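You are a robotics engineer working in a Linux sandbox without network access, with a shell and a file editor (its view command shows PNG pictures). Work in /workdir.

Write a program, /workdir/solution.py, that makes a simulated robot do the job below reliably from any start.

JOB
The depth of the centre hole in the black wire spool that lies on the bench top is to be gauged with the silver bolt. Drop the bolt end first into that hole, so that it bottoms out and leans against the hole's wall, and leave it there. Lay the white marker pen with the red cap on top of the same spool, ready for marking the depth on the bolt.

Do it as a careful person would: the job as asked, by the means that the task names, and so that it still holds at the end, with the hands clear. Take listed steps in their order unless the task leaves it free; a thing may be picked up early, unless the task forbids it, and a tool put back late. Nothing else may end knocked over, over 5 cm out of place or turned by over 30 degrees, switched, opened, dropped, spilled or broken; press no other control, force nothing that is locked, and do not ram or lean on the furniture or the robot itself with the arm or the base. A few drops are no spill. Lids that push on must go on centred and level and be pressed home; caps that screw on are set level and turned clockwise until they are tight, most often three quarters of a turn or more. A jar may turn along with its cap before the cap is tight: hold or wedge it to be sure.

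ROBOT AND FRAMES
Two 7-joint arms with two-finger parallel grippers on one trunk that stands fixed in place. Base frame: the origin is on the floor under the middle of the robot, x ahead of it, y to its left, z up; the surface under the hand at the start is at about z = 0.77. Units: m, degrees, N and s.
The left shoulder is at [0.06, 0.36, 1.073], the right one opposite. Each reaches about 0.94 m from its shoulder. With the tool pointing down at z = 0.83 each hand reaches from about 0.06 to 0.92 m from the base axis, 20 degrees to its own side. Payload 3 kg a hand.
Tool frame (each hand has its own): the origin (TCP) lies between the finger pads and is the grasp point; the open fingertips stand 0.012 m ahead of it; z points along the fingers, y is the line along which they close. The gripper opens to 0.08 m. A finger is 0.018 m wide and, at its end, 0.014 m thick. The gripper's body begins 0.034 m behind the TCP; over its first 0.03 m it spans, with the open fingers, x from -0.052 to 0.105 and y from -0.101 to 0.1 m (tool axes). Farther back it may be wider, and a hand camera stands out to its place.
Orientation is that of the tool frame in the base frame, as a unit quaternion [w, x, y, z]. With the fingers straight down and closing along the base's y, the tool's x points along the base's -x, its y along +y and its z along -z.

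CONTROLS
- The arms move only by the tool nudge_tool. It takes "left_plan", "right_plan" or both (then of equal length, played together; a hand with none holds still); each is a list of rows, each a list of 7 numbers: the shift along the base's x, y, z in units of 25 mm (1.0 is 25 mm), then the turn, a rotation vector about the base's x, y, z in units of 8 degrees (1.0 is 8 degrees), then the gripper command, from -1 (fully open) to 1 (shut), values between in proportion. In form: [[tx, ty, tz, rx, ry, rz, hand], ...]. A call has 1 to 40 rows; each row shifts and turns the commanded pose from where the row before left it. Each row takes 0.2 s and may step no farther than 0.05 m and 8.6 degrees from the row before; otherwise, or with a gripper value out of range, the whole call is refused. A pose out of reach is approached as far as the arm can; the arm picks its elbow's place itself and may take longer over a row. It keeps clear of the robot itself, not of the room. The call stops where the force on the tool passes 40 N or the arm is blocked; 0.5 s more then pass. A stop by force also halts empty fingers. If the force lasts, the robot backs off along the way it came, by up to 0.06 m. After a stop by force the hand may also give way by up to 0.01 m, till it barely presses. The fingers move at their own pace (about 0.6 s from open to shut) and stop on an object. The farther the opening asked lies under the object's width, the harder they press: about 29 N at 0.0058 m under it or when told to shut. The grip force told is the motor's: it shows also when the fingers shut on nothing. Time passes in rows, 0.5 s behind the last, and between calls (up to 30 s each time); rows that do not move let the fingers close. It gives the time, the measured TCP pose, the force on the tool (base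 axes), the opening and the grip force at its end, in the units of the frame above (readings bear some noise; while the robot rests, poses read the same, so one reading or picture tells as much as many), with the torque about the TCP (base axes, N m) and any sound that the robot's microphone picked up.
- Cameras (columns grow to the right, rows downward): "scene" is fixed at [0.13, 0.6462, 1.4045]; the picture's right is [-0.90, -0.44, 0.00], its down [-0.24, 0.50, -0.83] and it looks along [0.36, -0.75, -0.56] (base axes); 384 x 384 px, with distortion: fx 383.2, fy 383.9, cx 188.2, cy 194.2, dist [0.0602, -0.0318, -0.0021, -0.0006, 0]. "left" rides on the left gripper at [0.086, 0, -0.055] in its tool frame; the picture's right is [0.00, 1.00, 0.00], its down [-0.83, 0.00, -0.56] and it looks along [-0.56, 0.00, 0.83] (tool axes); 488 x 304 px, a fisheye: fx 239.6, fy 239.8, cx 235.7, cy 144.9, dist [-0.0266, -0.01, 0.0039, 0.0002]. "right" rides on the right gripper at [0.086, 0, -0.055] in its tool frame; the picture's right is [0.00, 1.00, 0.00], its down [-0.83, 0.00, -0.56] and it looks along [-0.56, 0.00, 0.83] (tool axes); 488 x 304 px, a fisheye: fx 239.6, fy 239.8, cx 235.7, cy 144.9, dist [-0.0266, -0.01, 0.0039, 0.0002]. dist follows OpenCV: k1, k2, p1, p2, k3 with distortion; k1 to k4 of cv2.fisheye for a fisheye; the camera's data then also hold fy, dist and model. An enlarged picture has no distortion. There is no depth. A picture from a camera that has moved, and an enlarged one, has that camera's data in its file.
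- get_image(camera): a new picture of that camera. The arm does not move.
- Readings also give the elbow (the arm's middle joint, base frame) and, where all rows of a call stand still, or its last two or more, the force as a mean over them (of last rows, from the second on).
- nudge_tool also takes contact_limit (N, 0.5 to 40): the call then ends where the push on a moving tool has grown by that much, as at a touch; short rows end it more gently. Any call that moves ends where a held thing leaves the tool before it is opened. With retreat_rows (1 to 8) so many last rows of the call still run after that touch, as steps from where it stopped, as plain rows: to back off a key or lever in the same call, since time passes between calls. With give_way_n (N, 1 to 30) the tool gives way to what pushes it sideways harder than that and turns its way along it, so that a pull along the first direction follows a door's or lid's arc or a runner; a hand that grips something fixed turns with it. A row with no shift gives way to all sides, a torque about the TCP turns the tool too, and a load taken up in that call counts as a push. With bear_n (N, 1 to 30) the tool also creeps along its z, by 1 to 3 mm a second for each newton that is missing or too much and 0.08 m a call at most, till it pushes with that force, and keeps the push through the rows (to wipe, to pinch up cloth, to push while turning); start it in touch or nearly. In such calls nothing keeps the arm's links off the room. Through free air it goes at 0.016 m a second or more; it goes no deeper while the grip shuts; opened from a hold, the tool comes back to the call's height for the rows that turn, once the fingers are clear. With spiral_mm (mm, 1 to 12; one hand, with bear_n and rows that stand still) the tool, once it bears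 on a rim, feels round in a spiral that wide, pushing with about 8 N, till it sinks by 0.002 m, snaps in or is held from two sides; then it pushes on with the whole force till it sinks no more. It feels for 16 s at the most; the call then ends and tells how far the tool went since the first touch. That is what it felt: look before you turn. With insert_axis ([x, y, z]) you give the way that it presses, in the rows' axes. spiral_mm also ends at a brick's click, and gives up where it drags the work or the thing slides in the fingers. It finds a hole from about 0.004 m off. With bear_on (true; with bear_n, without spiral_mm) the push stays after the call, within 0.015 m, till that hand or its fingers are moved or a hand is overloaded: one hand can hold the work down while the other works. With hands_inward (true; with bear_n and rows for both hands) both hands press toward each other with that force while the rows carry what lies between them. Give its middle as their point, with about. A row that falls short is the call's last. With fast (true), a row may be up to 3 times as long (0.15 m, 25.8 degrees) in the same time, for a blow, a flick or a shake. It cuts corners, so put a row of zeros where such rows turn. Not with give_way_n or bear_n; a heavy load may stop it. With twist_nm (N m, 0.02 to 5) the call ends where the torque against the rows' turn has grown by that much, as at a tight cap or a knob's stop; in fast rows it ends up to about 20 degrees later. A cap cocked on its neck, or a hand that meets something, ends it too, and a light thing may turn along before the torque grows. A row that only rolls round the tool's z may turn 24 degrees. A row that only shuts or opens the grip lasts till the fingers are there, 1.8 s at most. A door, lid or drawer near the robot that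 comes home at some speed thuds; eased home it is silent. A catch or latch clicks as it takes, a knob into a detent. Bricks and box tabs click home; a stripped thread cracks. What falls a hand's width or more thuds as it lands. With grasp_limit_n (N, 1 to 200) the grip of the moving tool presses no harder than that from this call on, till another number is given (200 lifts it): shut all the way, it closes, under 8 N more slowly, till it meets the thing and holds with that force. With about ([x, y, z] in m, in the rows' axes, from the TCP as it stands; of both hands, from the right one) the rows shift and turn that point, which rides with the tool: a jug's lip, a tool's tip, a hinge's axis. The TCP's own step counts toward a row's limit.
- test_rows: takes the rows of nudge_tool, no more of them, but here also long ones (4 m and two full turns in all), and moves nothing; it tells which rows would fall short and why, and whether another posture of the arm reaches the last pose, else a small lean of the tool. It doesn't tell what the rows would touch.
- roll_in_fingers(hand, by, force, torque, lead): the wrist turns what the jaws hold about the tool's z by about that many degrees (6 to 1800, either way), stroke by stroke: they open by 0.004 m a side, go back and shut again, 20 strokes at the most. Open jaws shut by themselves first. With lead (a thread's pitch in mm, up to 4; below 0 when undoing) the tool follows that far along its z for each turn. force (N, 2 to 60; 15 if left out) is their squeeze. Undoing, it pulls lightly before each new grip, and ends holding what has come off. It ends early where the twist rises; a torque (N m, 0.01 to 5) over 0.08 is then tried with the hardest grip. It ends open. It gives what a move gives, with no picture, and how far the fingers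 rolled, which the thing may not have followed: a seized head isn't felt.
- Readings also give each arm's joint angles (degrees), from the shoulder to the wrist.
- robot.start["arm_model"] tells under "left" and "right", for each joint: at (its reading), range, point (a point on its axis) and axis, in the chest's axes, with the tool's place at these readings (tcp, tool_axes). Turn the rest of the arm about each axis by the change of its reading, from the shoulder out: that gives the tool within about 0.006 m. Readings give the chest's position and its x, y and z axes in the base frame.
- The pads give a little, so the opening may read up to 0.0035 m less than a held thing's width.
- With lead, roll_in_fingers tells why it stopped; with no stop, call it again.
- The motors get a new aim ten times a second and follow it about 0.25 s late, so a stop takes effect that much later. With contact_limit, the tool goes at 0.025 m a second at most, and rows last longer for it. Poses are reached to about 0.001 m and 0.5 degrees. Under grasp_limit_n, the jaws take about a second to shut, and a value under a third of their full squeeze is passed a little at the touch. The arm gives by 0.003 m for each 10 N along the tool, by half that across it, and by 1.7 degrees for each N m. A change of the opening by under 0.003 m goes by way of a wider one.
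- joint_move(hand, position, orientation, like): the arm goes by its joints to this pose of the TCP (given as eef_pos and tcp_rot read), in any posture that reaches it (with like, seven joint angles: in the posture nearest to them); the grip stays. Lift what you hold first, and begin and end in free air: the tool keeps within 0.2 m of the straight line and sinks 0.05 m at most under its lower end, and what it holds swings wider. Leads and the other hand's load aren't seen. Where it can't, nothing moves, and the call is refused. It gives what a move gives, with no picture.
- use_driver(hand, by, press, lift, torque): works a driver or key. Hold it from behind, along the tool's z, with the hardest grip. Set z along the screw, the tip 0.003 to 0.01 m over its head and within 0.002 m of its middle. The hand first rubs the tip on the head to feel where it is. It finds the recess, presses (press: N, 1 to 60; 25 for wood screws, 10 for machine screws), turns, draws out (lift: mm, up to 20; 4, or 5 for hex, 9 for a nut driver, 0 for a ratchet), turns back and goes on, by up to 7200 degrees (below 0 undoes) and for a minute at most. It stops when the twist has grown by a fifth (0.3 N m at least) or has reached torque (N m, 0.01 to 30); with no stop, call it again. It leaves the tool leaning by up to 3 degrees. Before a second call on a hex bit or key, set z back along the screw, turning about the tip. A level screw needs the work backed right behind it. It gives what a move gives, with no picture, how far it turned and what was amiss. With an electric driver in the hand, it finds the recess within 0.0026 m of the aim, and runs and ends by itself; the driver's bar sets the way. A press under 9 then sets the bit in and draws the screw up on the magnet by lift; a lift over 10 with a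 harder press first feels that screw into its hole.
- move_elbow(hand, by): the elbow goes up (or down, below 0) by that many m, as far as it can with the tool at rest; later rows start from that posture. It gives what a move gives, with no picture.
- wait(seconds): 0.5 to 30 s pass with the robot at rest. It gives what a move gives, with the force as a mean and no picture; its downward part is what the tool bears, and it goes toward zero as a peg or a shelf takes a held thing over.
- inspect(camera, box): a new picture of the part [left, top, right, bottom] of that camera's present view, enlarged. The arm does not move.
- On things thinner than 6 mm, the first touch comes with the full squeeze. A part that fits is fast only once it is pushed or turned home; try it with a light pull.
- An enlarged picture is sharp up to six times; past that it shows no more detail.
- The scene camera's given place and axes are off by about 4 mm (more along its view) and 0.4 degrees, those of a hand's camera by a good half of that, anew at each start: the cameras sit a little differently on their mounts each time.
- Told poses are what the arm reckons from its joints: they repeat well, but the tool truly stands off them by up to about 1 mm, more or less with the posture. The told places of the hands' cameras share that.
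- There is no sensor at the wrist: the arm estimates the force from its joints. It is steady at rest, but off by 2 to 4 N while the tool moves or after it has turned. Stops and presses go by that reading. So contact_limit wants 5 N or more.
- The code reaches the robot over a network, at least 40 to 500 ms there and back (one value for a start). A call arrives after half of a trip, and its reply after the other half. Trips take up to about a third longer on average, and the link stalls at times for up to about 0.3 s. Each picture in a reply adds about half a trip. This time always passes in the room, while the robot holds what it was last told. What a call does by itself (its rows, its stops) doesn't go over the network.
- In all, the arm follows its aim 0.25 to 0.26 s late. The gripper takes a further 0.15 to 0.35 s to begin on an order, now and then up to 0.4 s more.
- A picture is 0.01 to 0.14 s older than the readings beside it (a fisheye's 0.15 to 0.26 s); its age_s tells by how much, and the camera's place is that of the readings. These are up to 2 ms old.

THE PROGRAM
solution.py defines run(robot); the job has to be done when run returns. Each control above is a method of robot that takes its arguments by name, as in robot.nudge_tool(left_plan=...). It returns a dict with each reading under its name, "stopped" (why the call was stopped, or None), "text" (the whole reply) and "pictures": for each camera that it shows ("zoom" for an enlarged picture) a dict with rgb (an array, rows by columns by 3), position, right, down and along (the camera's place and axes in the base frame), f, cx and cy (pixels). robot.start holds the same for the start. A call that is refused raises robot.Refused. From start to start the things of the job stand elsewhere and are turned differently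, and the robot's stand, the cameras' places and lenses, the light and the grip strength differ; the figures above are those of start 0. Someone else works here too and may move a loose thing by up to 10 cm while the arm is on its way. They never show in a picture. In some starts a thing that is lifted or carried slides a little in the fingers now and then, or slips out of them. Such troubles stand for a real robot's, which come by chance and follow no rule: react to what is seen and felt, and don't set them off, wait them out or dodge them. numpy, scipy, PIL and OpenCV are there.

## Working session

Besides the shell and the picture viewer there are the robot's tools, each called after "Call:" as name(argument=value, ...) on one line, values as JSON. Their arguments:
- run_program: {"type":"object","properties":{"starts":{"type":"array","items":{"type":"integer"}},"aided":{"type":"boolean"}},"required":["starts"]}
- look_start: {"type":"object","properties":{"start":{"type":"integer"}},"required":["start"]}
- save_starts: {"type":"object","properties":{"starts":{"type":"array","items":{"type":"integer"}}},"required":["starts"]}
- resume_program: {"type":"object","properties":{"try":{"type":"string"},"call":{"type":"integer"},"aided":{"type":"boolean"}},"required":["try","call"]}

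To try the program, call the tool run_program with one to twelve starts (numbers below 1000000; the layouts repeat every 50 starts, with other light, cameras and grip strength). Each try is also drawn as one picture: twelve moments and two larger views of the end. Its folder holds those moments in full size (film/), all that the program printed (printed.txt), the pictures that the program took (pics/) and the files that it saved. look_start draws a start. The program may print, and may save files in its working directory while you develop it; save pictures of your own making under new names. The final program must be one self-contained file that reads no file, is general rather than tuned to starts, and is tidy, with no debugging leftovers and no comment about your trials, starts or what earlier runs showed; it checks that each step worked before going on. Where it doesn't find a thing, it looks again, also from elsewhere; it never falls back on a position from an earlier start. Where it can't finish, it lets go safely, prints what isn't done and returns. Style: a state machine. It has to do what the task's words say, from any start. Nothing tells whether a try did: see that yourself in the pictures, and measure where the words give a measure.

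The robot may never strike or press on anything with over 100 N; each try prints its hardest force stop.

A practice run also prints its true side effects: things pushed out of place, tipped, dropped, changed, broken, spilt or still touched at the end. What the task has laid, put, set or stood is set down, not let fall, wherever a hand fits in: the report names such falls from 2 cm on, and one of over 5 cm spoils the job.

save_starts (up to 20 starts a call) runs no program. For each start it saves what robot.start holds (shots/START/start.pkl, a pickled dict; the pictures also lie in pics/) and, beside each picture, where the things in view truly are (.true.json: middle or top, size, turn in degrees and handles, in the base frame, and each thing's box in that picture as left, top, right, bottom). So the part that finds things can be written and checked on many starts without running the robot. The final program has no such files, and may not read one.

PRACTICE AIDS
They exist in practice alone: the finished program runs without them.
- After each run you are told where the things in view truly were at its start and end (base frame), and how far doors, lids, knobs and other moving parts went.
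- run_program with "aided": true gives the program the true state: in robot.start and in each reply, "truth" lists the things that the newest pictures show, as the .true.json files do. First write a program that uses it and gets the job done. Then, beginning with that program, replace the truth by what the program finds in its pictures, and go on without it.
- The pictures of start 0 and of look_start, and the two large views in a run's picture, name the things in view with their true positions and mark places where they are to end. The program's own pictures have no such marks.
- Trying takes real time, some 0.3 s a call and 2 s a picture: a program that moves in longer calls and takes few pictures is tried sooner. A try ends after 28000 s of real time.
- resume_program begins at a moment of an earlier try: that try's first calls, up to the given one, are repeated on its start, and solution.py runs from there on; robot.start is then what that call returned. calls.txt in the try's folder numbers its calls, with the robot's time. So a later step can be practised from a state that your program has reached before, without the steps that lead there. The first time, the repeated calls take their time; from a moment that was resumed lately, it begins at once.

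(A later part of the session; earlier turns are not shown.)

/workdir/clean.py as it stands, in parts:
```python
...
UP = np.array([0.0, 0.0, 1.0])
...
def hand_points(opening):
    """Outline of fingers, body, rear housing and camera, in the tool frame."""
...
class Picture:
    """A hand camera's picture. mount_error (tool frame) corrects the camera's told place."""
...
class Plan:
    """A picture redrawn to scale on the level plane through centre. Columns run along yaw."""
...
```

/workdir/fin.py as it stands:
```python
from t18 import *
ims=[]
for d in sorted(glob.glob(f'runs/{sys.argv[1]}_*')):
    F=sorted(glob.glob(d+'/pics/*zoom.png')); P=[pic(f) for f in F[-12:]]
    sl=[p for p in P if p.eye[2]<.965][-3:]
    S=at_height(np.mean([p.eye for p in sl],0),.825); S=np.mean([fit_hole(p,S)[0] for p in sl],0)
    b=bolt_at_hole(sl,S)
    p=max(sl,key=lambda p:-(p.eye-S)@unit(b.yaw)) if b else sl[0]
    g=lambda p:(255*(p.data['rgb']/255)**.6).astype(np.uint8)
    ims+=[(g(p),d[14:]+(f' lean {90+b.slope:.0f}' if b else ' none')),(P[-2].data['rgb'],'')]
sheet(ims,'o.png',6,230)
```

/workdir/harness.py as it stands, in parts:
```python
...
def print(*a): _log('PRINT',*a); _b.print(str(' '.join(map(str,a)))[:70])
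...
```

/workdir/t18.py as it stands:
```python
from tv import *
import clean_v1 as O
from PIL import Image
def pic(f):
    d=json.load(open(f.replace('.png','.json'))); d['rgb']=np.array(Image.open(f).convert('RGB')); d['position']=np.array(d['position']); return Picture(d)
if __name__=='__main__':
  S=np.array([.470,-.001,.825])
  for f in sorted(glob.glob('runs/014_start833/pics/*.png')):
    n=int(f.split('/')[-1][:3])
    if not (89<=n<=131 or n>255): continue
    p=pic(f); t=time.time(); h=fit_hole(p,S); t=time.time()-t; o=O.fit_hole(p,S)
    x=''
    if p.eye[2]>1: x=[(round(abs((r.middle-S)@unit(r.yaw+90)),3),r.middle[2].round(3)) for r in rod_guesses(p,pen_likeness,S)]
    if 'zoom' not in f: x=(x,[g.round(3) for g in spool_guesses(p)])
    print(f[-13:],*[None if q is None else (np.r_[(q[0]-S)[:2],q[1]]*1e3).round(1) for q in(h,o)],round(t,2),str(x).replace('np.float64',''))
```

View /workdir/o.png

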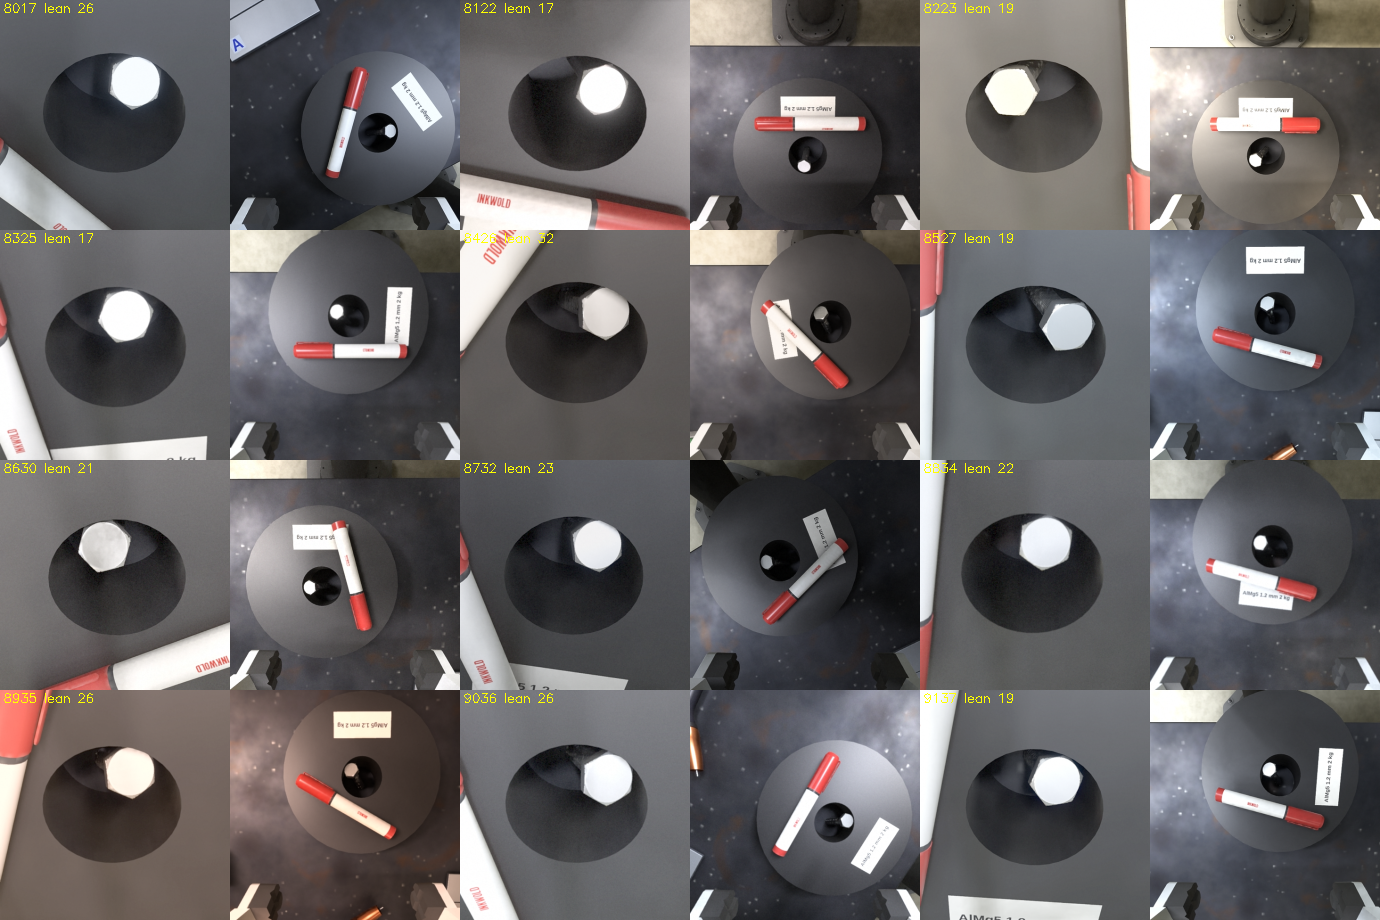

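Call:
run_program(starts=[10039,10141,10242,10333,10400,10501,10602,10703,10804,10905,11006,11107])

```text
start 10039: the program ran to its end; ended at 206 s after 94 calls; force stops 0; side effects: none; picture: runs/023_start10039/film.png
truly, at the start (base frame, m): bolt middle [0.414, 0.281, 0.779], turned 88.0 degrees; welding wire spool middle [0.409, 0.006, 0.797], turned 99.0 degrees; marker pen middle [0.476, -0.193, 0.779], turned -126.0 degrees; aluminium test plate middle [0.68, 0.275, 0.773], turned -92.0 degrees; abrasive sponge middle [0.615, -0.22, 0.786]; pliers middle [0.622, 0.509, 0.778], turned -94.0 degrees; wire brush middle [0.725, 0.5, 0.79], turned -86.0 degrees; rusty steel flat bar middle [0.8, 0.365, 0.772], turned -90.0 degrees; torch trigger middle [0.707, -0.133, 0.788], slid to -0.0 (shut 0.0, open 0.005); gas nozzle middle [0.7, 0.062, 0.788], turned -145.0 degrees; welding torch middle [0.711, -0.101, 0.788], turned -145.0 degrees; front push clamp lever middle [0.927, 0.143, 0.969], turned to -0.0 degrees (shut 0.0, open 72.0); front push clamp link middle [0.939, 0.143, 0.938], turned to -0.0 degrees (shut 0.0, open 36.0)
truly, at the end (base frame, m): bolt middle [0.415, 0.002, 0.798], turned 122.0 degrees; welding wire spool middle [0.409, 0.006, 0.797], turned 99.0 degrees; marker pen middle [0.371, 0.03, 0.834], turned -120.0 degrees; pliers middle [0.622, 0.509, 0.778], turned -94.0 degrees
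truly, parts that move: torch trigger slides from 0 (shut) to 5 (open) mm: -0 at the start, -0 to -0 on the way, -0 at the end; front push clamp lever turns from 0 (shut) to 72 (open) degrees: -0 at the start, -0 to -0 on the way, -0 at the end; front push clamp link turns from 0 (shut) to 36 (open) degrees: -0 at the start, -0 to -0 on the way, -0 at the end
Done: the bolt leans in the hole and the pen lies on the spool.

start 10141: the program ran to its end; ended at 198 s after 94 calls; force stops 0; side effects: none; picture: runs/023_start10141/film.png
truly, at the start (base frame, m): bolt middle [0.486, 0.229, 0.779], turned 94.0 degrees; welding wire spool middle [0.53, 0.0, 0.797], turned -90.0 degrees; marker pen middle [0.474, -0.295, 0.779], turned 164.0 degrees; abrasive sponge middle [0.665, -0.27, 0.786]; torch trigger middle [0.757, -0.183, 0.788], slid to -0.0 (shut 0.0, open 0.005); welding torch middle [0.761, -0.151, 0.788], turned -145.0 degrees; aluminium test plate middle [0.73, 0.225, 0.773], turned -92.0 degrees; gas nozzle middle [0.75, 0.012, 0.788], turned -145.0 degrees; front push clamp lever middle [0.977, 0.093, 0.969], turned to -0.0 degrees (shut 0.0, open 72.0)
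truly, at the end (base frame, m): bolt middle [0.525, -0.005, 0.799], turned 69.0 degrees; welding wire spool middle [0.53, 0.0, 0.797], turned -90.0 degrees; marker pen middle [0.544, 0.043, 0.834], turned 165.0 degrees; pliers middle [0.672, 0.459, 0.778], turned -94.0 degrees
truly, parts that move: torch trigger slides from 0 (shut) to 5 (open) mm: -0 at the start, -0 to -0 on the way, -0 at the end; front push clamp lever turns from 0 (shut) to 72 (open) degrees: -0 at the start, -0 to -0 on the way, -0 at the end
Done: the bolt leans in the hole and the pen lies on the spool.

start 10242: the program ran to its end; ended at 451 s after 192 calls; force stops 0; side effects: none; picture: runs/023_start10242/film.png
truly, at the start (base frame, m): bolt middle [0.596, 0.372, 0.779], turned -139.0 degrees; welding wire spool middle [0.53, 0.0, 0.797], turned -90.0 degrees; marker pen middle [0.501, -0.252, 0.779], turned 110.0 degrees; abrasive sponge middle [0.665, -0.27, 0.786]; torch trigger middle [0.757, -0.183, 0.788], slid to -0.0 (shut 0.0, open 0.005); welding torch middle [0.761, -0.151, 0.788], turned -145.0 degrees; gas nozzle middle [0.75, 0.012, 0.788], turned -145.0 degrees; aluminium test plate middle [0.73, 0.225, 0.773], turned -92.0 degrees; pliers middle [0.672, 0.459, 0.778], turned -94.0 degrees
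truly, at the end (base frame, m): bolt middle [0.532, -0.008, 0.799], turned 76.0 degrees; welding wire spool middle [0.53, 0.0, 0.797], turned -90.0 degrees; marker pen middle [0.57, 0.021, 0.834], turned 120.0 degrees; pliers middle [0.672, 0.459, 0.778], turned -94.0 degrees
truly, parts that move: torch trigger slides from 0 (shut) to 5 (open) mm: -0 at the start, -0 to -0 on the way, -0 at the end; front push clamp lever turns from 0 (shut) to 72 (open) degrees: -0 at the start, -0 to -0 on the way, -0 at the end; front push clamp link turns from 0 (shut) to 36 (open) degrees: -0 at the start, -0 to -0 on the way, -0 at the end; arc switch turns from 0 (shut) to 60 (open) degrees: 0 at the start, 0 to 0 on the way, 0 at the end; work lamp switch turns from 0 (shut) to 60 (open) degrees: 60 at the start, 60 to 60 on the way, 60 at the end
drop_bolt: the held thing slipped out
The bolt has moved.
drop_bolt: the held thing slipped out
pick_bolt: the grasp missed
Done: the bolt leans in the hole and the pen lies on the spool.

start 10333: the program ran to its end; ended at 309 s after 160 calls; force stops 0; side effects: none; picture: runs/023_start10333/film.png
truly, at the start (base frame, m): bolt middle [0.427, 0.328, 0.779], turned 14.0 degrees; welding wire spool middle [0.47, -0.001, 0.797], turned 90.0 degrees; marker pen middle [0.472, -0.242, 0.779], turned -140.0 degrees; abrasive sponge middle [0.665, -0.27, 0.786]; torch trigger middle [0.757, -0.183, 0.788], slid to -0.0 (shut 0.0, open 0.005); welding torch middle [0.761, -0.151, 0.788], turned -145.0 degrees; aluminium test plate middle [0.73, 0.225, 0.773], turned -92.0 degrees; pliers middle [0.672, 0.46, 0.778], turned -94.0 degrees; gas nozzle middle [0.75, 0.012, 0.788], turned -145.0 degrees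; wire brush middle [0.775, 0.45, 0.79], turned -86.0 degrees
truly, at the end (base frame, m): bolt middle [0.463, -0.008, 0.798], turned 51.0 degrees; welding wire spool middle [0.47, -0.001, 0.797], turned 90.0 degrees; marker pen middle [0.511, -0.021, 0.834], turned -120.0 degrees; pliers middle [0.672, 0.46, 0.778], turned -94.0 degrees
truly, parts that move: torch trigger slides from 0 (shut) to 5 (open) mm: -0 at the start, -0 to -0 on the way, -0 at the end; arc switch turns from 0 (shut) to 60 (open) degrees: 0 at the start, 0 to 0 on the way, 0 at the end; work lamp switch turns from 0 (shut) to 60 (open) degrees: 60 at the start, 60 to 60 on the way, 60 at the end
The bolt has moved.
drop_bolt: the held thing slipped out
lay_pen: the held thing slipped out
Done: the bolt leans in the hole and the pen lies on the spool.

start 10400: the program ran to its end; ended at 212 s after 94 calls; force stops 0; side effects: none; picture: runs/023_start10400/film.png
truly, at the start (base frame, m): bolt middle [0.548, 0.254, 0.779], turned 70.0 degrees; welding wire spool middle [0.48, 0.05, 0.797], turned -90.0 degrees; marker pen middle [0.42, -0.208, 0.779], turned 17.0 degrees; abrasive sponge middle [0.615, -0.22, 0.786]; torch trigger middle [0.707, -0.133, 0.788], slid to -0.0 (shut 0.0, open 0.005); welding torch middle [0.711, -0.101, 0.788], turned -145.0 degrees; aluminium test plate middle [0.68, 0.275, 0.773], turned -92.0 degrees; front push clamp lever middle [0.927, 0.143, 0.969], turned to -0.0 degrees (shut 0.0, open 72.0); gas nozzle middle [0.7, 0.062, 0.788], turned -145.0 degrees; front push clamp link middle [0.939, 0.143, 0.938], turned to -0.0 degrees (shut 0.0, open 36.0); wire brush middle [0.725, 0.5, 0.79], turned -86.0 degrees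; rusty steel flat bar middle [0.8, 0.365, 0.772], turned -90.0 degrees; pliers middle [0.622, 0.51, 0.778], turned -94.0 degrees
truly, at the end (base frame, m): bolt middle [0.474, 0.045, 0.799], turned 72.0 degrees; welding wire spool middle [0.48, 0.05, 0.797], turned -90.0 degrees; marker pen middle [0.469, 0.09, 0.834], turned 15.0 degrees; pliers middle [0.622, 0.51, 0.778], turned -94.0 degrees
truly, parts that move: torch trigger slides from 0 (shut) to 5 (open) mm: -0 at the start, -0 to -0 on the way, -0 at the end; front push clamp lever turns from 0 (shut) to 72 (open) degrees: -0 at the start, -0 to -0 on the way, -0 at the end; front push clamp link turns from 0 (shut) to 36 (open) degrees: -0 at the start, -0 to -0 on the way, -0 at the end; arc switch turns from 0 (shut) to 60 (open) degrees: 0 at the start, 0 to 0 on the way, 0 at the end
Done: the bolt leans in the hole and the pen lies on the spool.

start 10501: the program ran to its end; ended at 212 s after 94 calls; force stops 0; side effects: none; picture: runs/023_start10501/film.png
truly, at the start (base frame, m): bolt middle [0.51, 0.447, 0.779], turned 109.0 degrees; welding wire spool middle [0.48, 0.05, 0.797], turned -90.0 degrees; marker pen middle [0.409, -0.105, 0.779], turned 5.0 degrees; torch trigger middle [0.707, -0.133, 0.788], slid to -0.0 (shut 0.0, open 0.005); welding torch middle [0.711, -0.101, 0.788], turned -145.0 degrees; abrasive sponge middle [0.615, -0.22, 0.786]; gas nozzle middle [0.7, 0.062, 0.788], turned -145.0 degrees; pliers middle [0.622, 0.51, 0.778], turned -94.0 degrees; front push clamp lever middle [0.927, 0.143, 0.969], turned to -0.0 degrees (shut 0.0, open 72.0); aluminium test plate middle [0.68, 0.275, 0.773], turned -92.0 degrees; front push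 clamp link middle [0.939, 0.143, 0.938], turned to -0.0 degrees (shut 0.0, open 36.0); wire brush middle [0.725, 0.5, 0.79], turned -86.0 degrees
truly, at the end (base frame, m): bolt middle [0.478, 0.044, 0.799], turned 81.0 degrees; welding wire spool middle [0.48, 0.05, 0.797], turned -90.0 degrees; marker pen middle [0.468, 0.089, 0.834], turned 15.0 degrees; pliers middle [0.622, 0.51, 0.778], turned -94.0 degrees
truly, parts that move: torch trigger slides from 0 (shut) to 5 (open) mm: -0 at the start, -0 to -0 on the way, -0 at the end; front push clamp lever turns from 0 (shut) to 72 (open) degrees: -0 at the start, -0 to -0 on the way, -0 at the end; front push clamp link turns from 0 (shut) to 36 (open) degrees: -0 at the start, -0 to -0 on the way, -0 at the end; arc switch turns from 0 (shut) to 60 (open) degrees: 0 at the start, 0 to 0 on the way, 0 at the end; work lamp switch turns from 0 (shut) to 60 (open) degrees: 60 at the start, 60 to 60 on the way, 60 at the end
Done: the bolt leans in the hole and the pen lies on the spool.

start 10602: the program ran to its end; ended at 238 s after 107 calls; force stops 0; side effects: none; picture: runs/023_start10602/film.png
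truly, at the start (base frame, m): bolt middle [0.495, 0.348, 0.779], turned 92.0 degrees; welding wire spool middle [0.53, 0.05, 0.797], turned -90.0 degrees; marker pen middle [0.529, -0.137, 0.779], turned 63.0 degrees; abrasive sponge middle [0.665, -0.22, 0.786]; pliers middle [0.672, 0.509, 0.778], turned -94.0 degrees; aluminium test plate middle [0.73, 0.275, 0.773], turned -92.0 degrees; torch trigger middle [0.757, -0.133, 0.788], slid to -0.0 (shut 0.0, open 0.005); welding torch middle [0.761, -0.101, 0.788], turned -145.0 degrees; wire brush middle [0.775, 0.5, 0.79], turned -86.0 degrees; gas nozzle middle [0.75, 0.062, 0.788], turned -145.0 degrees
truly, at the end (base frame, m): bolt middle [0.533, 0.059, 0.799], turned -126.0 degrees; welding wire spool middle [0.53, 0.05, 0.797], turned -90.0 degrees; marker pen middle [0.487, 0.047, 0.835], turned 89.0 degrees; pliers middle [0.672, 0.509, 0.778], turned -94.0 degrees
truly, parts that move: torch trigger slides from 0 (shut) to 5 (open) mm: -0 at the start, -0 to -0 on the way, -0 at the end; front push clamp lever turns from 0 (shut) to 72 (open) degrees: -0 at the start, -0 to -0 on the way, -0 at the end; front push clamp link turns from 0 (shut) to 36 (open) degrees: -0 at the start, -0 to -0 on the way, -0 at the end; arc switch turns from 0 (shut) to 60 (open) degrees: 0 at the start, 0 to 0 on the way, 0 at the end
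The pen has moved.
Done: the bolt leans in the hole and the pen lies on the spool.

start 10703: the program ran to its end; ended at 206 s after 94 calls; force stops 0; side effects: none; picture: runs/023_start10703/film.png
truly, at the start (base frame, m): bolt middle [0.393, 0.323, 0.779], turned -83.0 degrees; welding wire spool middle [0.53, 0.0, 0.797], turned -90.0 degrees; marker pen middle [0.505, -0.258, 0.779], turned 4.0 degrees; abrasive sponge middle [0.665, -0.27, 0.786]; torch trigger middle [0.757, -0.183, 0.788], slid to -0.0 (shut 0.0, open 0.005); welding torch middle [0.761, -0.151, 0.788], turned -145.0 degrees; gas nozzle middle [0.75, 0.012, 0.788], turned -145.0 degrees; aluminium test plate middle [0.73, 0.225, 0.773], turned -92.0 degrees; pliers middle [0.672, 0.459, 0.778], turned -94.0 degrees
truly, at the end (base frame, m): bolt middle [0.526, -0.006, 0.799], turned 52.0 degrees; welding wire spool middle [0.53, 0.0, 0.797], turned -90.0 degrees; marker pen middle [0.519, 0.039, 0.834], turned 15.0 degrees; pliers middle [0.672, 0.459, 0.778], turned -94.0 degrees
truly, parts that move: torch trigger slides from 0 (shut) to 5 (open) mm: -0 at the start, -0 to -0 on the way, -0 at the end; arc switch turns from 0 (shut) to 60 (open) degrees: 0 at the start, 0 to 0 on the way, 0 at the end
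Done: the bolt leans in the hole and the pen lies on the spool.

start 10804: the program ran to its end; ended at 207 s after 107 calls; force stops 0; side effects: none; picture: runs/023_start10804/film.png
truly, at the start (base frame, m): bolt middle [0.605, 0.355, 0.779], turned 92.0 degrees; welding wire spool middle [0.503, 0.106, 0.797], turned 88.0 degrees; marker pen middle [0.503, -0.185, 0.779], turned 41.0 degrees; abrasive sponge middle [0.715, -0.22, 0.786]; torch trigger middle [0.807, -0.133, 0.788], slid to -0.0 (shut 0.0, open 0.005); pliers middle [0.722, 0.509, 0.778], turned -94.0 degrees; welding torch middle [0.811, -0.101, 0.788], turned -145.0 degrees
truly, at the end (base frame, m): bolt middle [0.5, 0.099, 0.799], turned 86.0 degrees; welding wire spool middle [0.503, 0.106, 0.797], turned 88.0 degrees; marker pen middle [0.481, 0.143, 0.835], turned 30.0 degrees
truly, parts that move: torch trigger slides from 0 (shut) to 5 (open) mm: -0 at the start, -0 to -0 on the way, -0 at the end; arc switch turns from 0 (shut) to 60 (open) degrees: 0 at the start, 0 to 0 on the way, 0 at the end; front push clamp lever turns from 0 (shut) to 72 (open) degrees: -0 at the start, -0 to -0 on the way, -0 at the end; work lamp switch turns from 0 (shut) to 60 (open) degrees: 60 at the start, 60 to 60 on the way, 60 at the end; front push clamp link turns from 0 (shut) to 36 (open) degrees: -0 at the start, -0 to -0 on the way, -0 at the end
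The pen has moved.
Done: the bolt leans in the hole and the pen lies on the spool.

start 10905: the program ran to its end; ended at 186 s after 94 calls; force stops 0; side effects: none; picture: runs/023_start10905/film.png
truly, at the start (base frame, m): bolt middle [0.529, 0.151, 0.779], turned 122.0 degrees; welding wire spool middle [0.52, -0.123, 0.797], turned 3.0 degrees; marker pen middle [0.474, -0.332, 0.779], turned 22.0 degrees; aluminium test plate middle [0.78, 0.175, 0.773], turned -92.0 degrees; gas nozzle middle [0.8, -0.038, 0.788], turned -145.0 degrees; front push clamp lever middle [1.027, 0.043, 0.969], turned to -0.0 degrees (shut 0.0, open 72.0); wire brush middle [0.825, 0.4, 0.79], turned -86.0 degrees; rusty steel flat bar middle [0.9, 0.265, 0.772], turned -90.0 degrees; front push clamp link middle [1.039, 0.043, 0.938], turned to -0.0 degrees (shut 0.0, open 36.0); pliers middle [0.722, 0.41, 0.778], turned -94.0 degrees; abrasive sponge middle [0.715, -0.32, 0.786]
truly, at the end (base frame, m): bolt middle [0.525, -0.13, 0.799], turned 96.0 degrees; welding wire spool middle [0.52, -0.123, 0.797], turned 3.0 degrees; marker pen middle [0.498, -0.089, 0.834], turned 30.0 degrees
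truly, parts that move: front push clamp lever turns from 0 (shut) to 72 (open) degrees: -0 at the start, -0 to -0 on the way, -0 at the end; front push clamp link turns from 0 (shut) to 36 (open) degrees: -0 at the start, -0 to -0 on the way, -0 at the end; torch trigger slides from 0 (shut) to 5 (open) mm: -0 at the start, -0 to -0 on the way, -0 at the end
Done: the bolt leans in the hole and the pen lies on the spool.

start 11006: the program ran to its end; ended at 219 s after 104 calls; force stops 0; side effects: none; picture: runs/023_start11006/film.png
truly, at the start (base frame, m): bolt middle [0.585, 0.097, 0.779], turned -67.0 degrees; welding wire spool middle [0.404, -0.011, 0.797], turned 102.0 degrees; marker pen middle [0.393, -0.207, 0.779], turned 10.0 degrees; abrasive sponge middle [0.615, -0.27, 0.786]; torch trigger middle [0.707, -0.183, 0.788], slid to -0.0 (shut 0.0, open 0.005); welding torch middle [0.711, -0.151, 0.788], turned -145.0 degrees; aluminium test plate middle [0.68, 0.225, 0.773], turned -92.0 degrees; gas nozzle middle [0.7, 0.012, 0.788], turned -145.0 degrees
truly, at the end (base frame, m): bolt middle [0.399, -0.017, 0.8], turned 47.0 degrees; welding wire spool middle [0.404, -0.011, 0.797], turned 102.0 degrees; marker pen middle [0.392, 0.029, 0.834], turned 15.0 degrees; pliers middle [0.622, 0.459, 0.778], turned -94.0 degrees; abrasive sponge middle [0.615, -0.27, 0.786]; arc switch middle [0.688, 0.635, 0.832], turned to 0.0 degrees (shut 0.0, open 60.0)
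truly, parts that move: torch trigger slides from 0 (shut) to 5 (open) mm: -0 at the start, -0 to -0 on the way, -0 at the end; front push clamp lever turns from 0 (shut) to 72 (open) degrees: -0 at the start, -0 to -0 on the way, -0 at the end; front push clamp link turns from 0 (shut) to 36 (open) degrees: -0 at the start, -0 to -0 on the way, -0 at the end; front push clamp plunger slides from 0 (shut) to 35 (open) mm: 0.7 at the start, 0.7 to 0.7 on the way, 0.7 at the end; arc switch turns from 0 (shut) to 60 (open) degrees: 0 at the start, 0 to 0 on the way, 0 at the end
The bolt has moved.
Done: the bolt leans in the hole and the pen lies on the spool.

start 11107: the program ran to its end; ended at 233 s after 104 calls; force stops 0; side effects: none; picture: runs/023_start11107/film.png
truly, at the start (base frame, m): bolt middle [0.58, 0.248, 0.779], turned 122.0 degrees; welding wire spool middle [0.41, 0.032, 0.797], turned 86.0 degrees; marker pen middle [0.428, -0.269, 0.779], turned -26.0 degrees; abrasive sponge middle [0.615, -0.27, 0.786]; torch trigger middle [0.707, -0.183, 0.788], slid to -0.0 (shut 0.0, open 0.005); welding torch middle [0.711, -0.151, 0.788], turned -145.0 degrees; aluminium test plate middle [0.68, 0.225, 0.773], turned -92.0 degrees; gas nozzle middle [0.7, 0.012, 0.788], turned -145.0 degrees; pliers middle [0.622, 0.459, 0.778], turned -94.0 degrees; wire brush middle [0.725, 0.45, 0.79], turned -86.0 degrees; rusty steel flat bar middle [0.8, 0.315, 0.772], turned -90.0 degrees; front push clamp lever middle [0.927, 0.093, 0.969], turned to -0.0 degrees (shut 0.0, open 72.0)
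truly, at the end (base frame, m): bolt middle [0.413, 0.041, 0.798], turned -106.0 degrees; welding wire spool middle [0.41, 0.032, 0.797], turned 86.0 degrees; marker pen middle [0.409, -0.011, 0.834], turned 0.0 degrees; pliers middle [0.622, 0.459, 0.778], turned -94.0 degrees; abrasive sponge middle [0.615, -0.27, 0.786]; arc switch middle [0.688, 0.635, 0.832], turned to 0.0 degrees (shut 0.0, open 60.0)
truly, parts that move: torch trigger slides from 0 (shut) to 5 (open) mm: -0 at the start, -0 to -0 on the way, -0 at the end; front push clamp lever turns from 0 (shut) to 72 (open) degrees: -0 at the start, -0 to -0 on the way, -0 at the end; arc switch turns from 0 (shut) to 60 (open) degrees: 0 at the start, 0 to 0 on the way, 0 at the end
The bolt has moved.
Done: the bolt leans in the hole and the pen lies on the spool.
```

```bash
cd /workdir && python3 fin.py 023 && cp o.png o23.png && grep -n -i -E "stop|touch|contact" runs/023_start10242/calls.txt | cut -c1-260 | head -30; head -c 600 runs/023_start10242/calls.txt; ls runs/023_start10242/pics | grep png | tr '\n' ' '
```

```text
1 3.9 s nudge_tool
2 4.1 s test_rows
3 6.5 s nudge_tool
4 6.8 s get_image
5 7.5 s test_rows
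6 10.8 s nudge_tool
7 11.1 s inspect
8 14.3 s nudge_tool
9 14.6 s inspect
10 19.5 s nudge_tool
11 19.8 s inspect
12 24.8 s nudge_tool
13 25.1 s inspect
14 26.3 s test_rows
15 33.5 s nudge_tool
16 33.7 s get_image
17 36.0 s test_rows
18 39.6 s nudge_tool
19 39.9 s inspect
20 40.7 s test_rows
21 44.5 s nudge_tool
22 44.8 s get_image
23 52.1 s nudge_tool
24 54.1 s nudge_tool
25 54.4 s test_rows
26 56.6 s nudge_tool
27 58.4 s nudge_tool
28 58.7 s test_rows
29 63.5 s nudge_tool
30 63.8 s get_image
31 64.4 s 000_left.png 000_right.png 000_scene.png 005_left.png 008_zoom.png 011_zoom.png 014_zoom.png 017_zoom.png 021_left.png 025_zoom.png 028_left.png 040_left.png 043_zoom.png 046_zoom.png 049_zoom.png 052_zoom.png 056_left.png 059_zoom.png 064_left.png 069_left.png 073_zoom.png 077_left.png 087_left.png 090_zoom.png 092_zoom.png 095_zoom.png 097_zoom.png 101_left.png 105_zoom.png 108_left.png 117_left.png 120_zoom.png 122_zoom.png 125_zoom.png 127_zoom.png 131_left.png 134_zoom.png 143_left.png 152_left.png 155_zoom.png 158_zoom.png 160_zoom.png 162_zoom.png 167_right.png 169_zoom.png 171_zoom.png 174_zoom.png 177_zoom.png 180_zoom.png 183_right.png 189_right.png 197_right.png 200_zoom.png 202_zoom.png 204_zoom.png 207_zoom.png 210_right.png 213_zoom.png 215_zoom.png 218_zoom.png 220_zoom.png 223_right.png 226_zoom.png 229_zoom.png 
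```

View /workdir/o23.png

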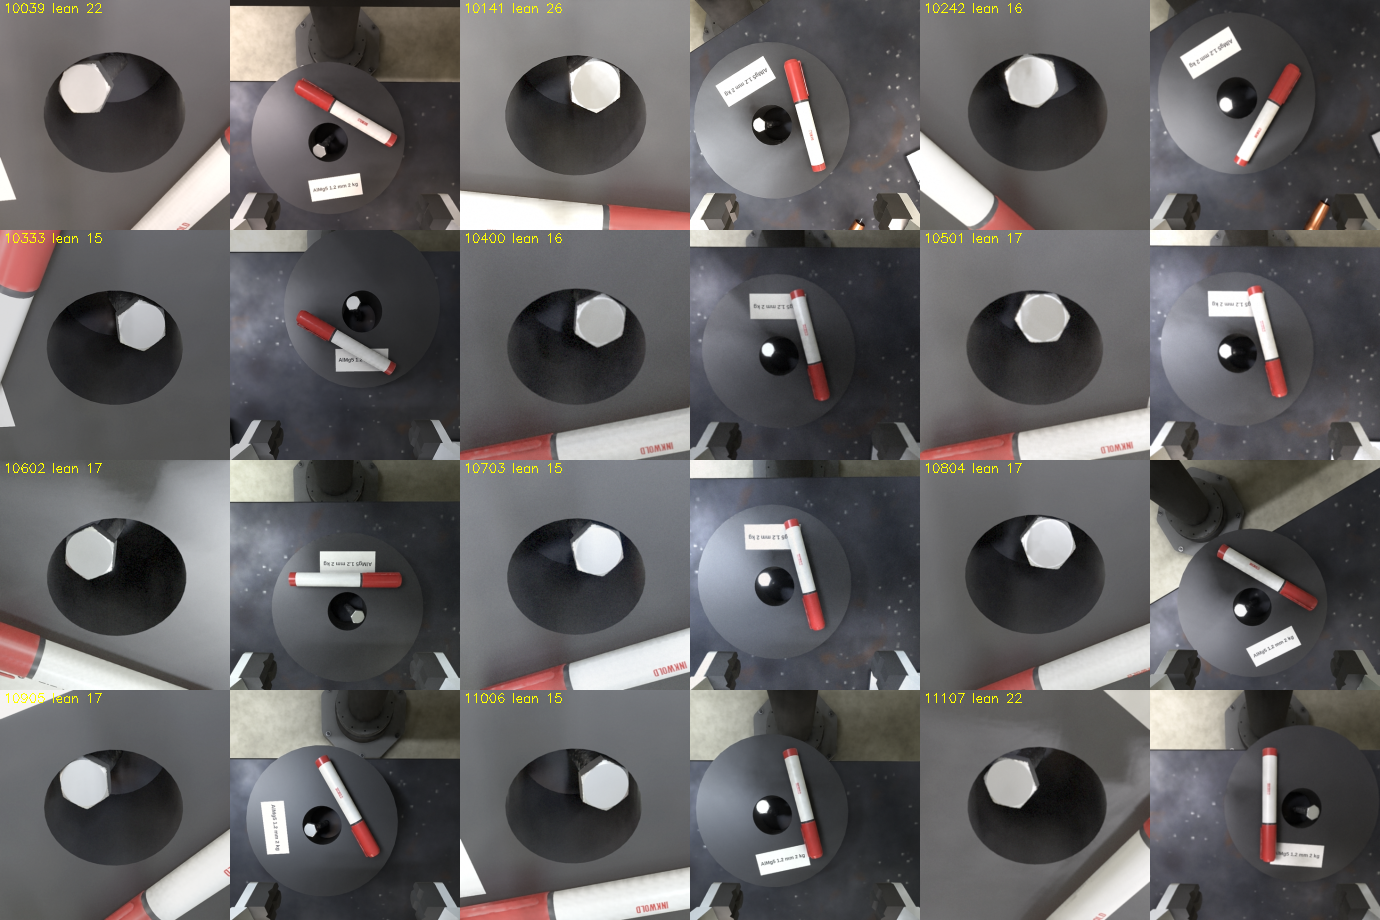

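```bash
cd /workdir && python3 - <<'E'
from PIL import Image, ImageDraw
names="059_zoom 064_left 069_left 073_zoom 077_left 101_left 105_zoom 108_left 117_left 131_left 134_zoom 143_left".split()
W,H=488,304
im=Image.new("RGB",(3*W,4*H))
for i,n in enumerate(names):
    p=Image.open(f"runs/023_start10242/pics/{n}.png").convert("RGB"); p.thumbnail((W,H))
    ImageDraw.Draw(p).text((4,4),n,fill=(255,255,0))
    im.paste(p,((i%3)*W,(i//3)*H))
im.save("o2.png")
E
sed -n 84,122p runs/023_start10242/calls.txt | tr '\n' ';'
```

```text
84 190.7 s get_image;85 197.1 s nudge_tool;86 198.5 s nudge_tool;87 199.9 s nudge_tool;88 204.3 s nudge_tool;89 204.6 s test_rows;90 209.7 s nudge_tool;91 210.1 s get_image;92 210.6 s test_rows;93 212.8 s nudge_tool;94 213.1 s inspect;95 216.2 s nudge_tool;96 216.7 s inspect;97 221.9 s nudge_tool;98 222.2 s inspect;99 227.2 s nudge_tool;100 227.4 s inspect;101 228.8 s test_rows;102 235.2 s nudge_tool;103 235.5 s get_image;104 237.5 s test_rows;105 244.4 s nudge_tool;106 244.7 s inspect;107 245.5 s test_rows;108 251.9 s nudge_tool;109 259.3 s nudge_tool;110 261.1 s nudge_tool;111 261.4 s test_rows;112 267.7 s nudge_tool;113 268.0 s get_image;114 270.0 s nudge_tool;115 278.7 s nudge_tool;116 281.9 s nudge_tool;117 283.7 s nudge_tool;118 285.2 s nudge_tool;119 285.5 s test_rows;120 290.6 s nudge_tool;121 290.9 s get_image;122 291.6 s test_rows;
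```

View /workdir/o2.png

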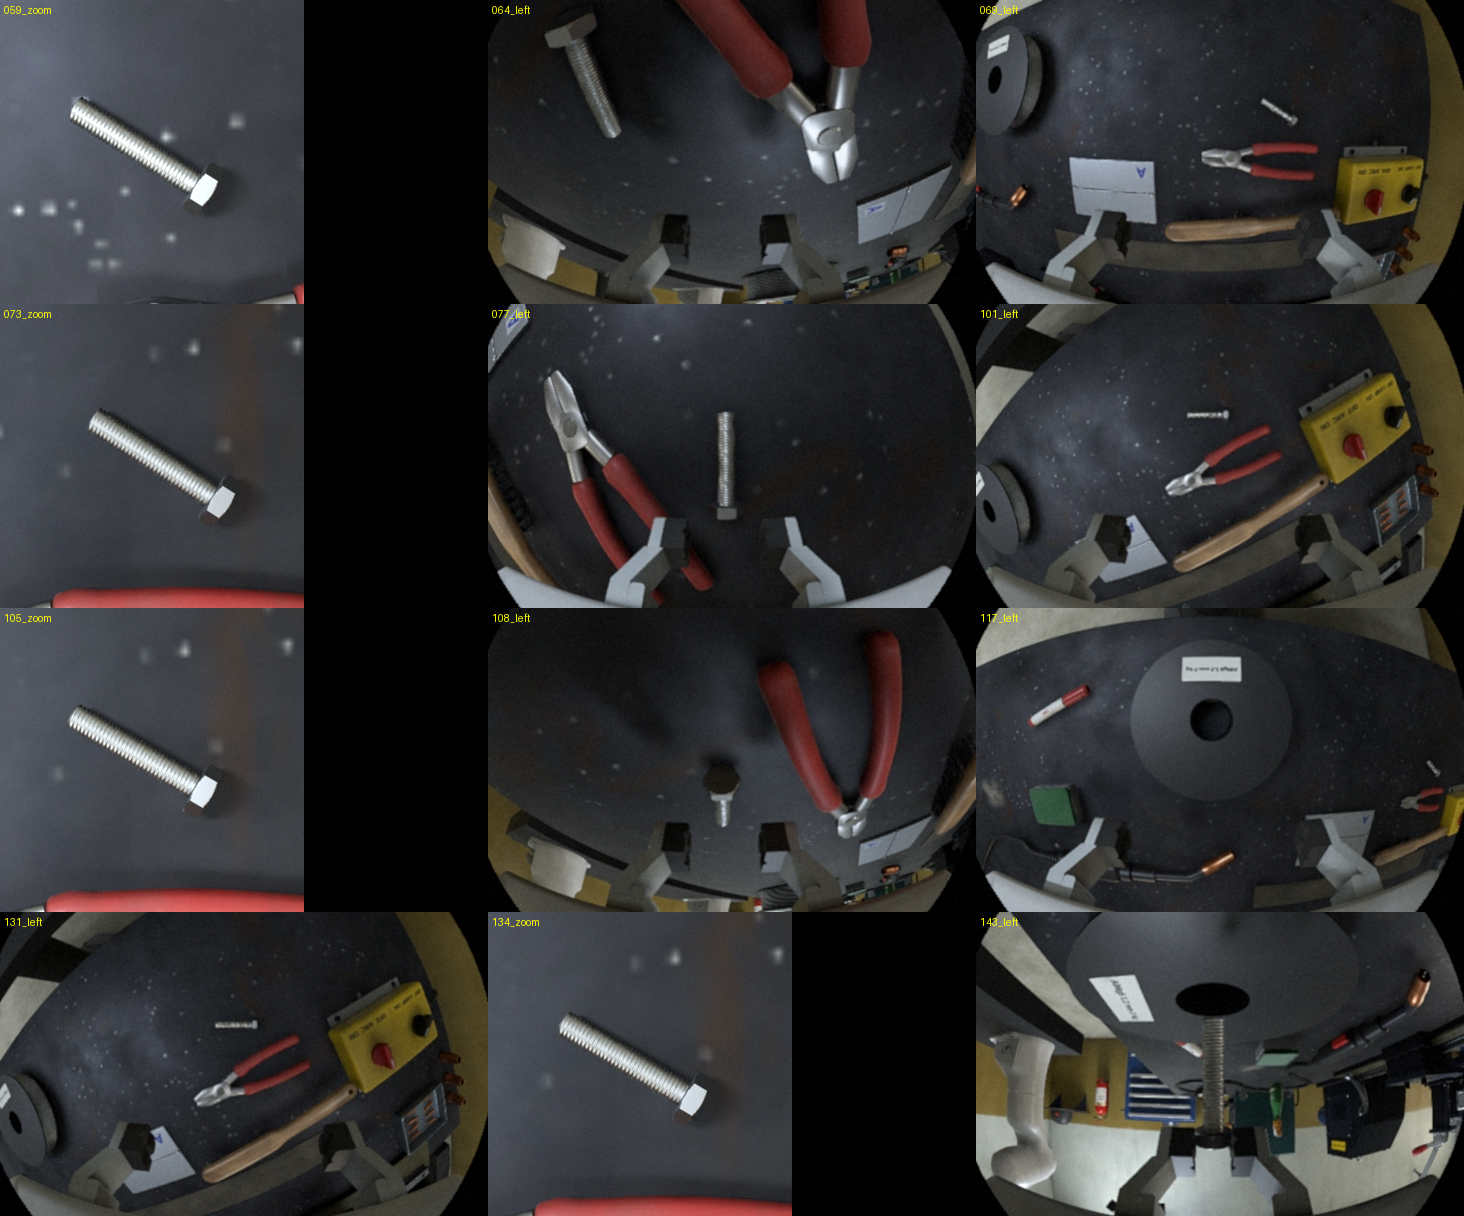

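```bash
cd /workdir && python3 - <<'E'
import json, numpy as np, cv2
from PIL import Image
from clean import *
def load(n):
    d=json.load(open(f"runs/023_start10242/pics/{n}.json"))
    d={k:(np.array(v) if isinstance(v,list) else v) for k,v in d.items()}
    d["rgb"]=np.array(Image.open(f"runs/023_start10242/pics/{n}.png").convert("RGB"))
    return Picture(d)
h=load("108_left")
pts=hand_points(0.032)@h.tool_axes.T+h.tcp-0.022*UP
print("tcp at hover",h.tcp)
out=[]
for n in ("069_left","131_left"):
    p=load(n)
    pl=Plan(p,np.array([.66,.55,.815]),.17,.0005)
    im=np.clip(pl.rgb*1.5,0,255).astype(np.uint8).copy()
    for q in pts:
        if q[2]<.825:
            c=((q-pl.centre)[:2]-pl.steps[0])/pl.cell
            cv2.circle(im,(int(c[0]),int(c[1])),2,(0,255,0) if q[2]>.79 else (0,255,255),-1)
    out.append(im)
print("camera pts",pts[-14:-7].round(3))
Image.fromarray(np.hstack(out)).save("o3.png")
E
```

```text
tcp at hover [0.62198179 0.50041893 0.81467954]
camera pts [[0.671 0.613 0.831]
 [0.671 0.613 0.831]
 [0.675 0.61  0.831]
 [0.675 0.61  0.831]
 [0.68  0.608 0.831]
 [0.68  0.608 0.831]
 [0.685 0.605 0.831]]
```

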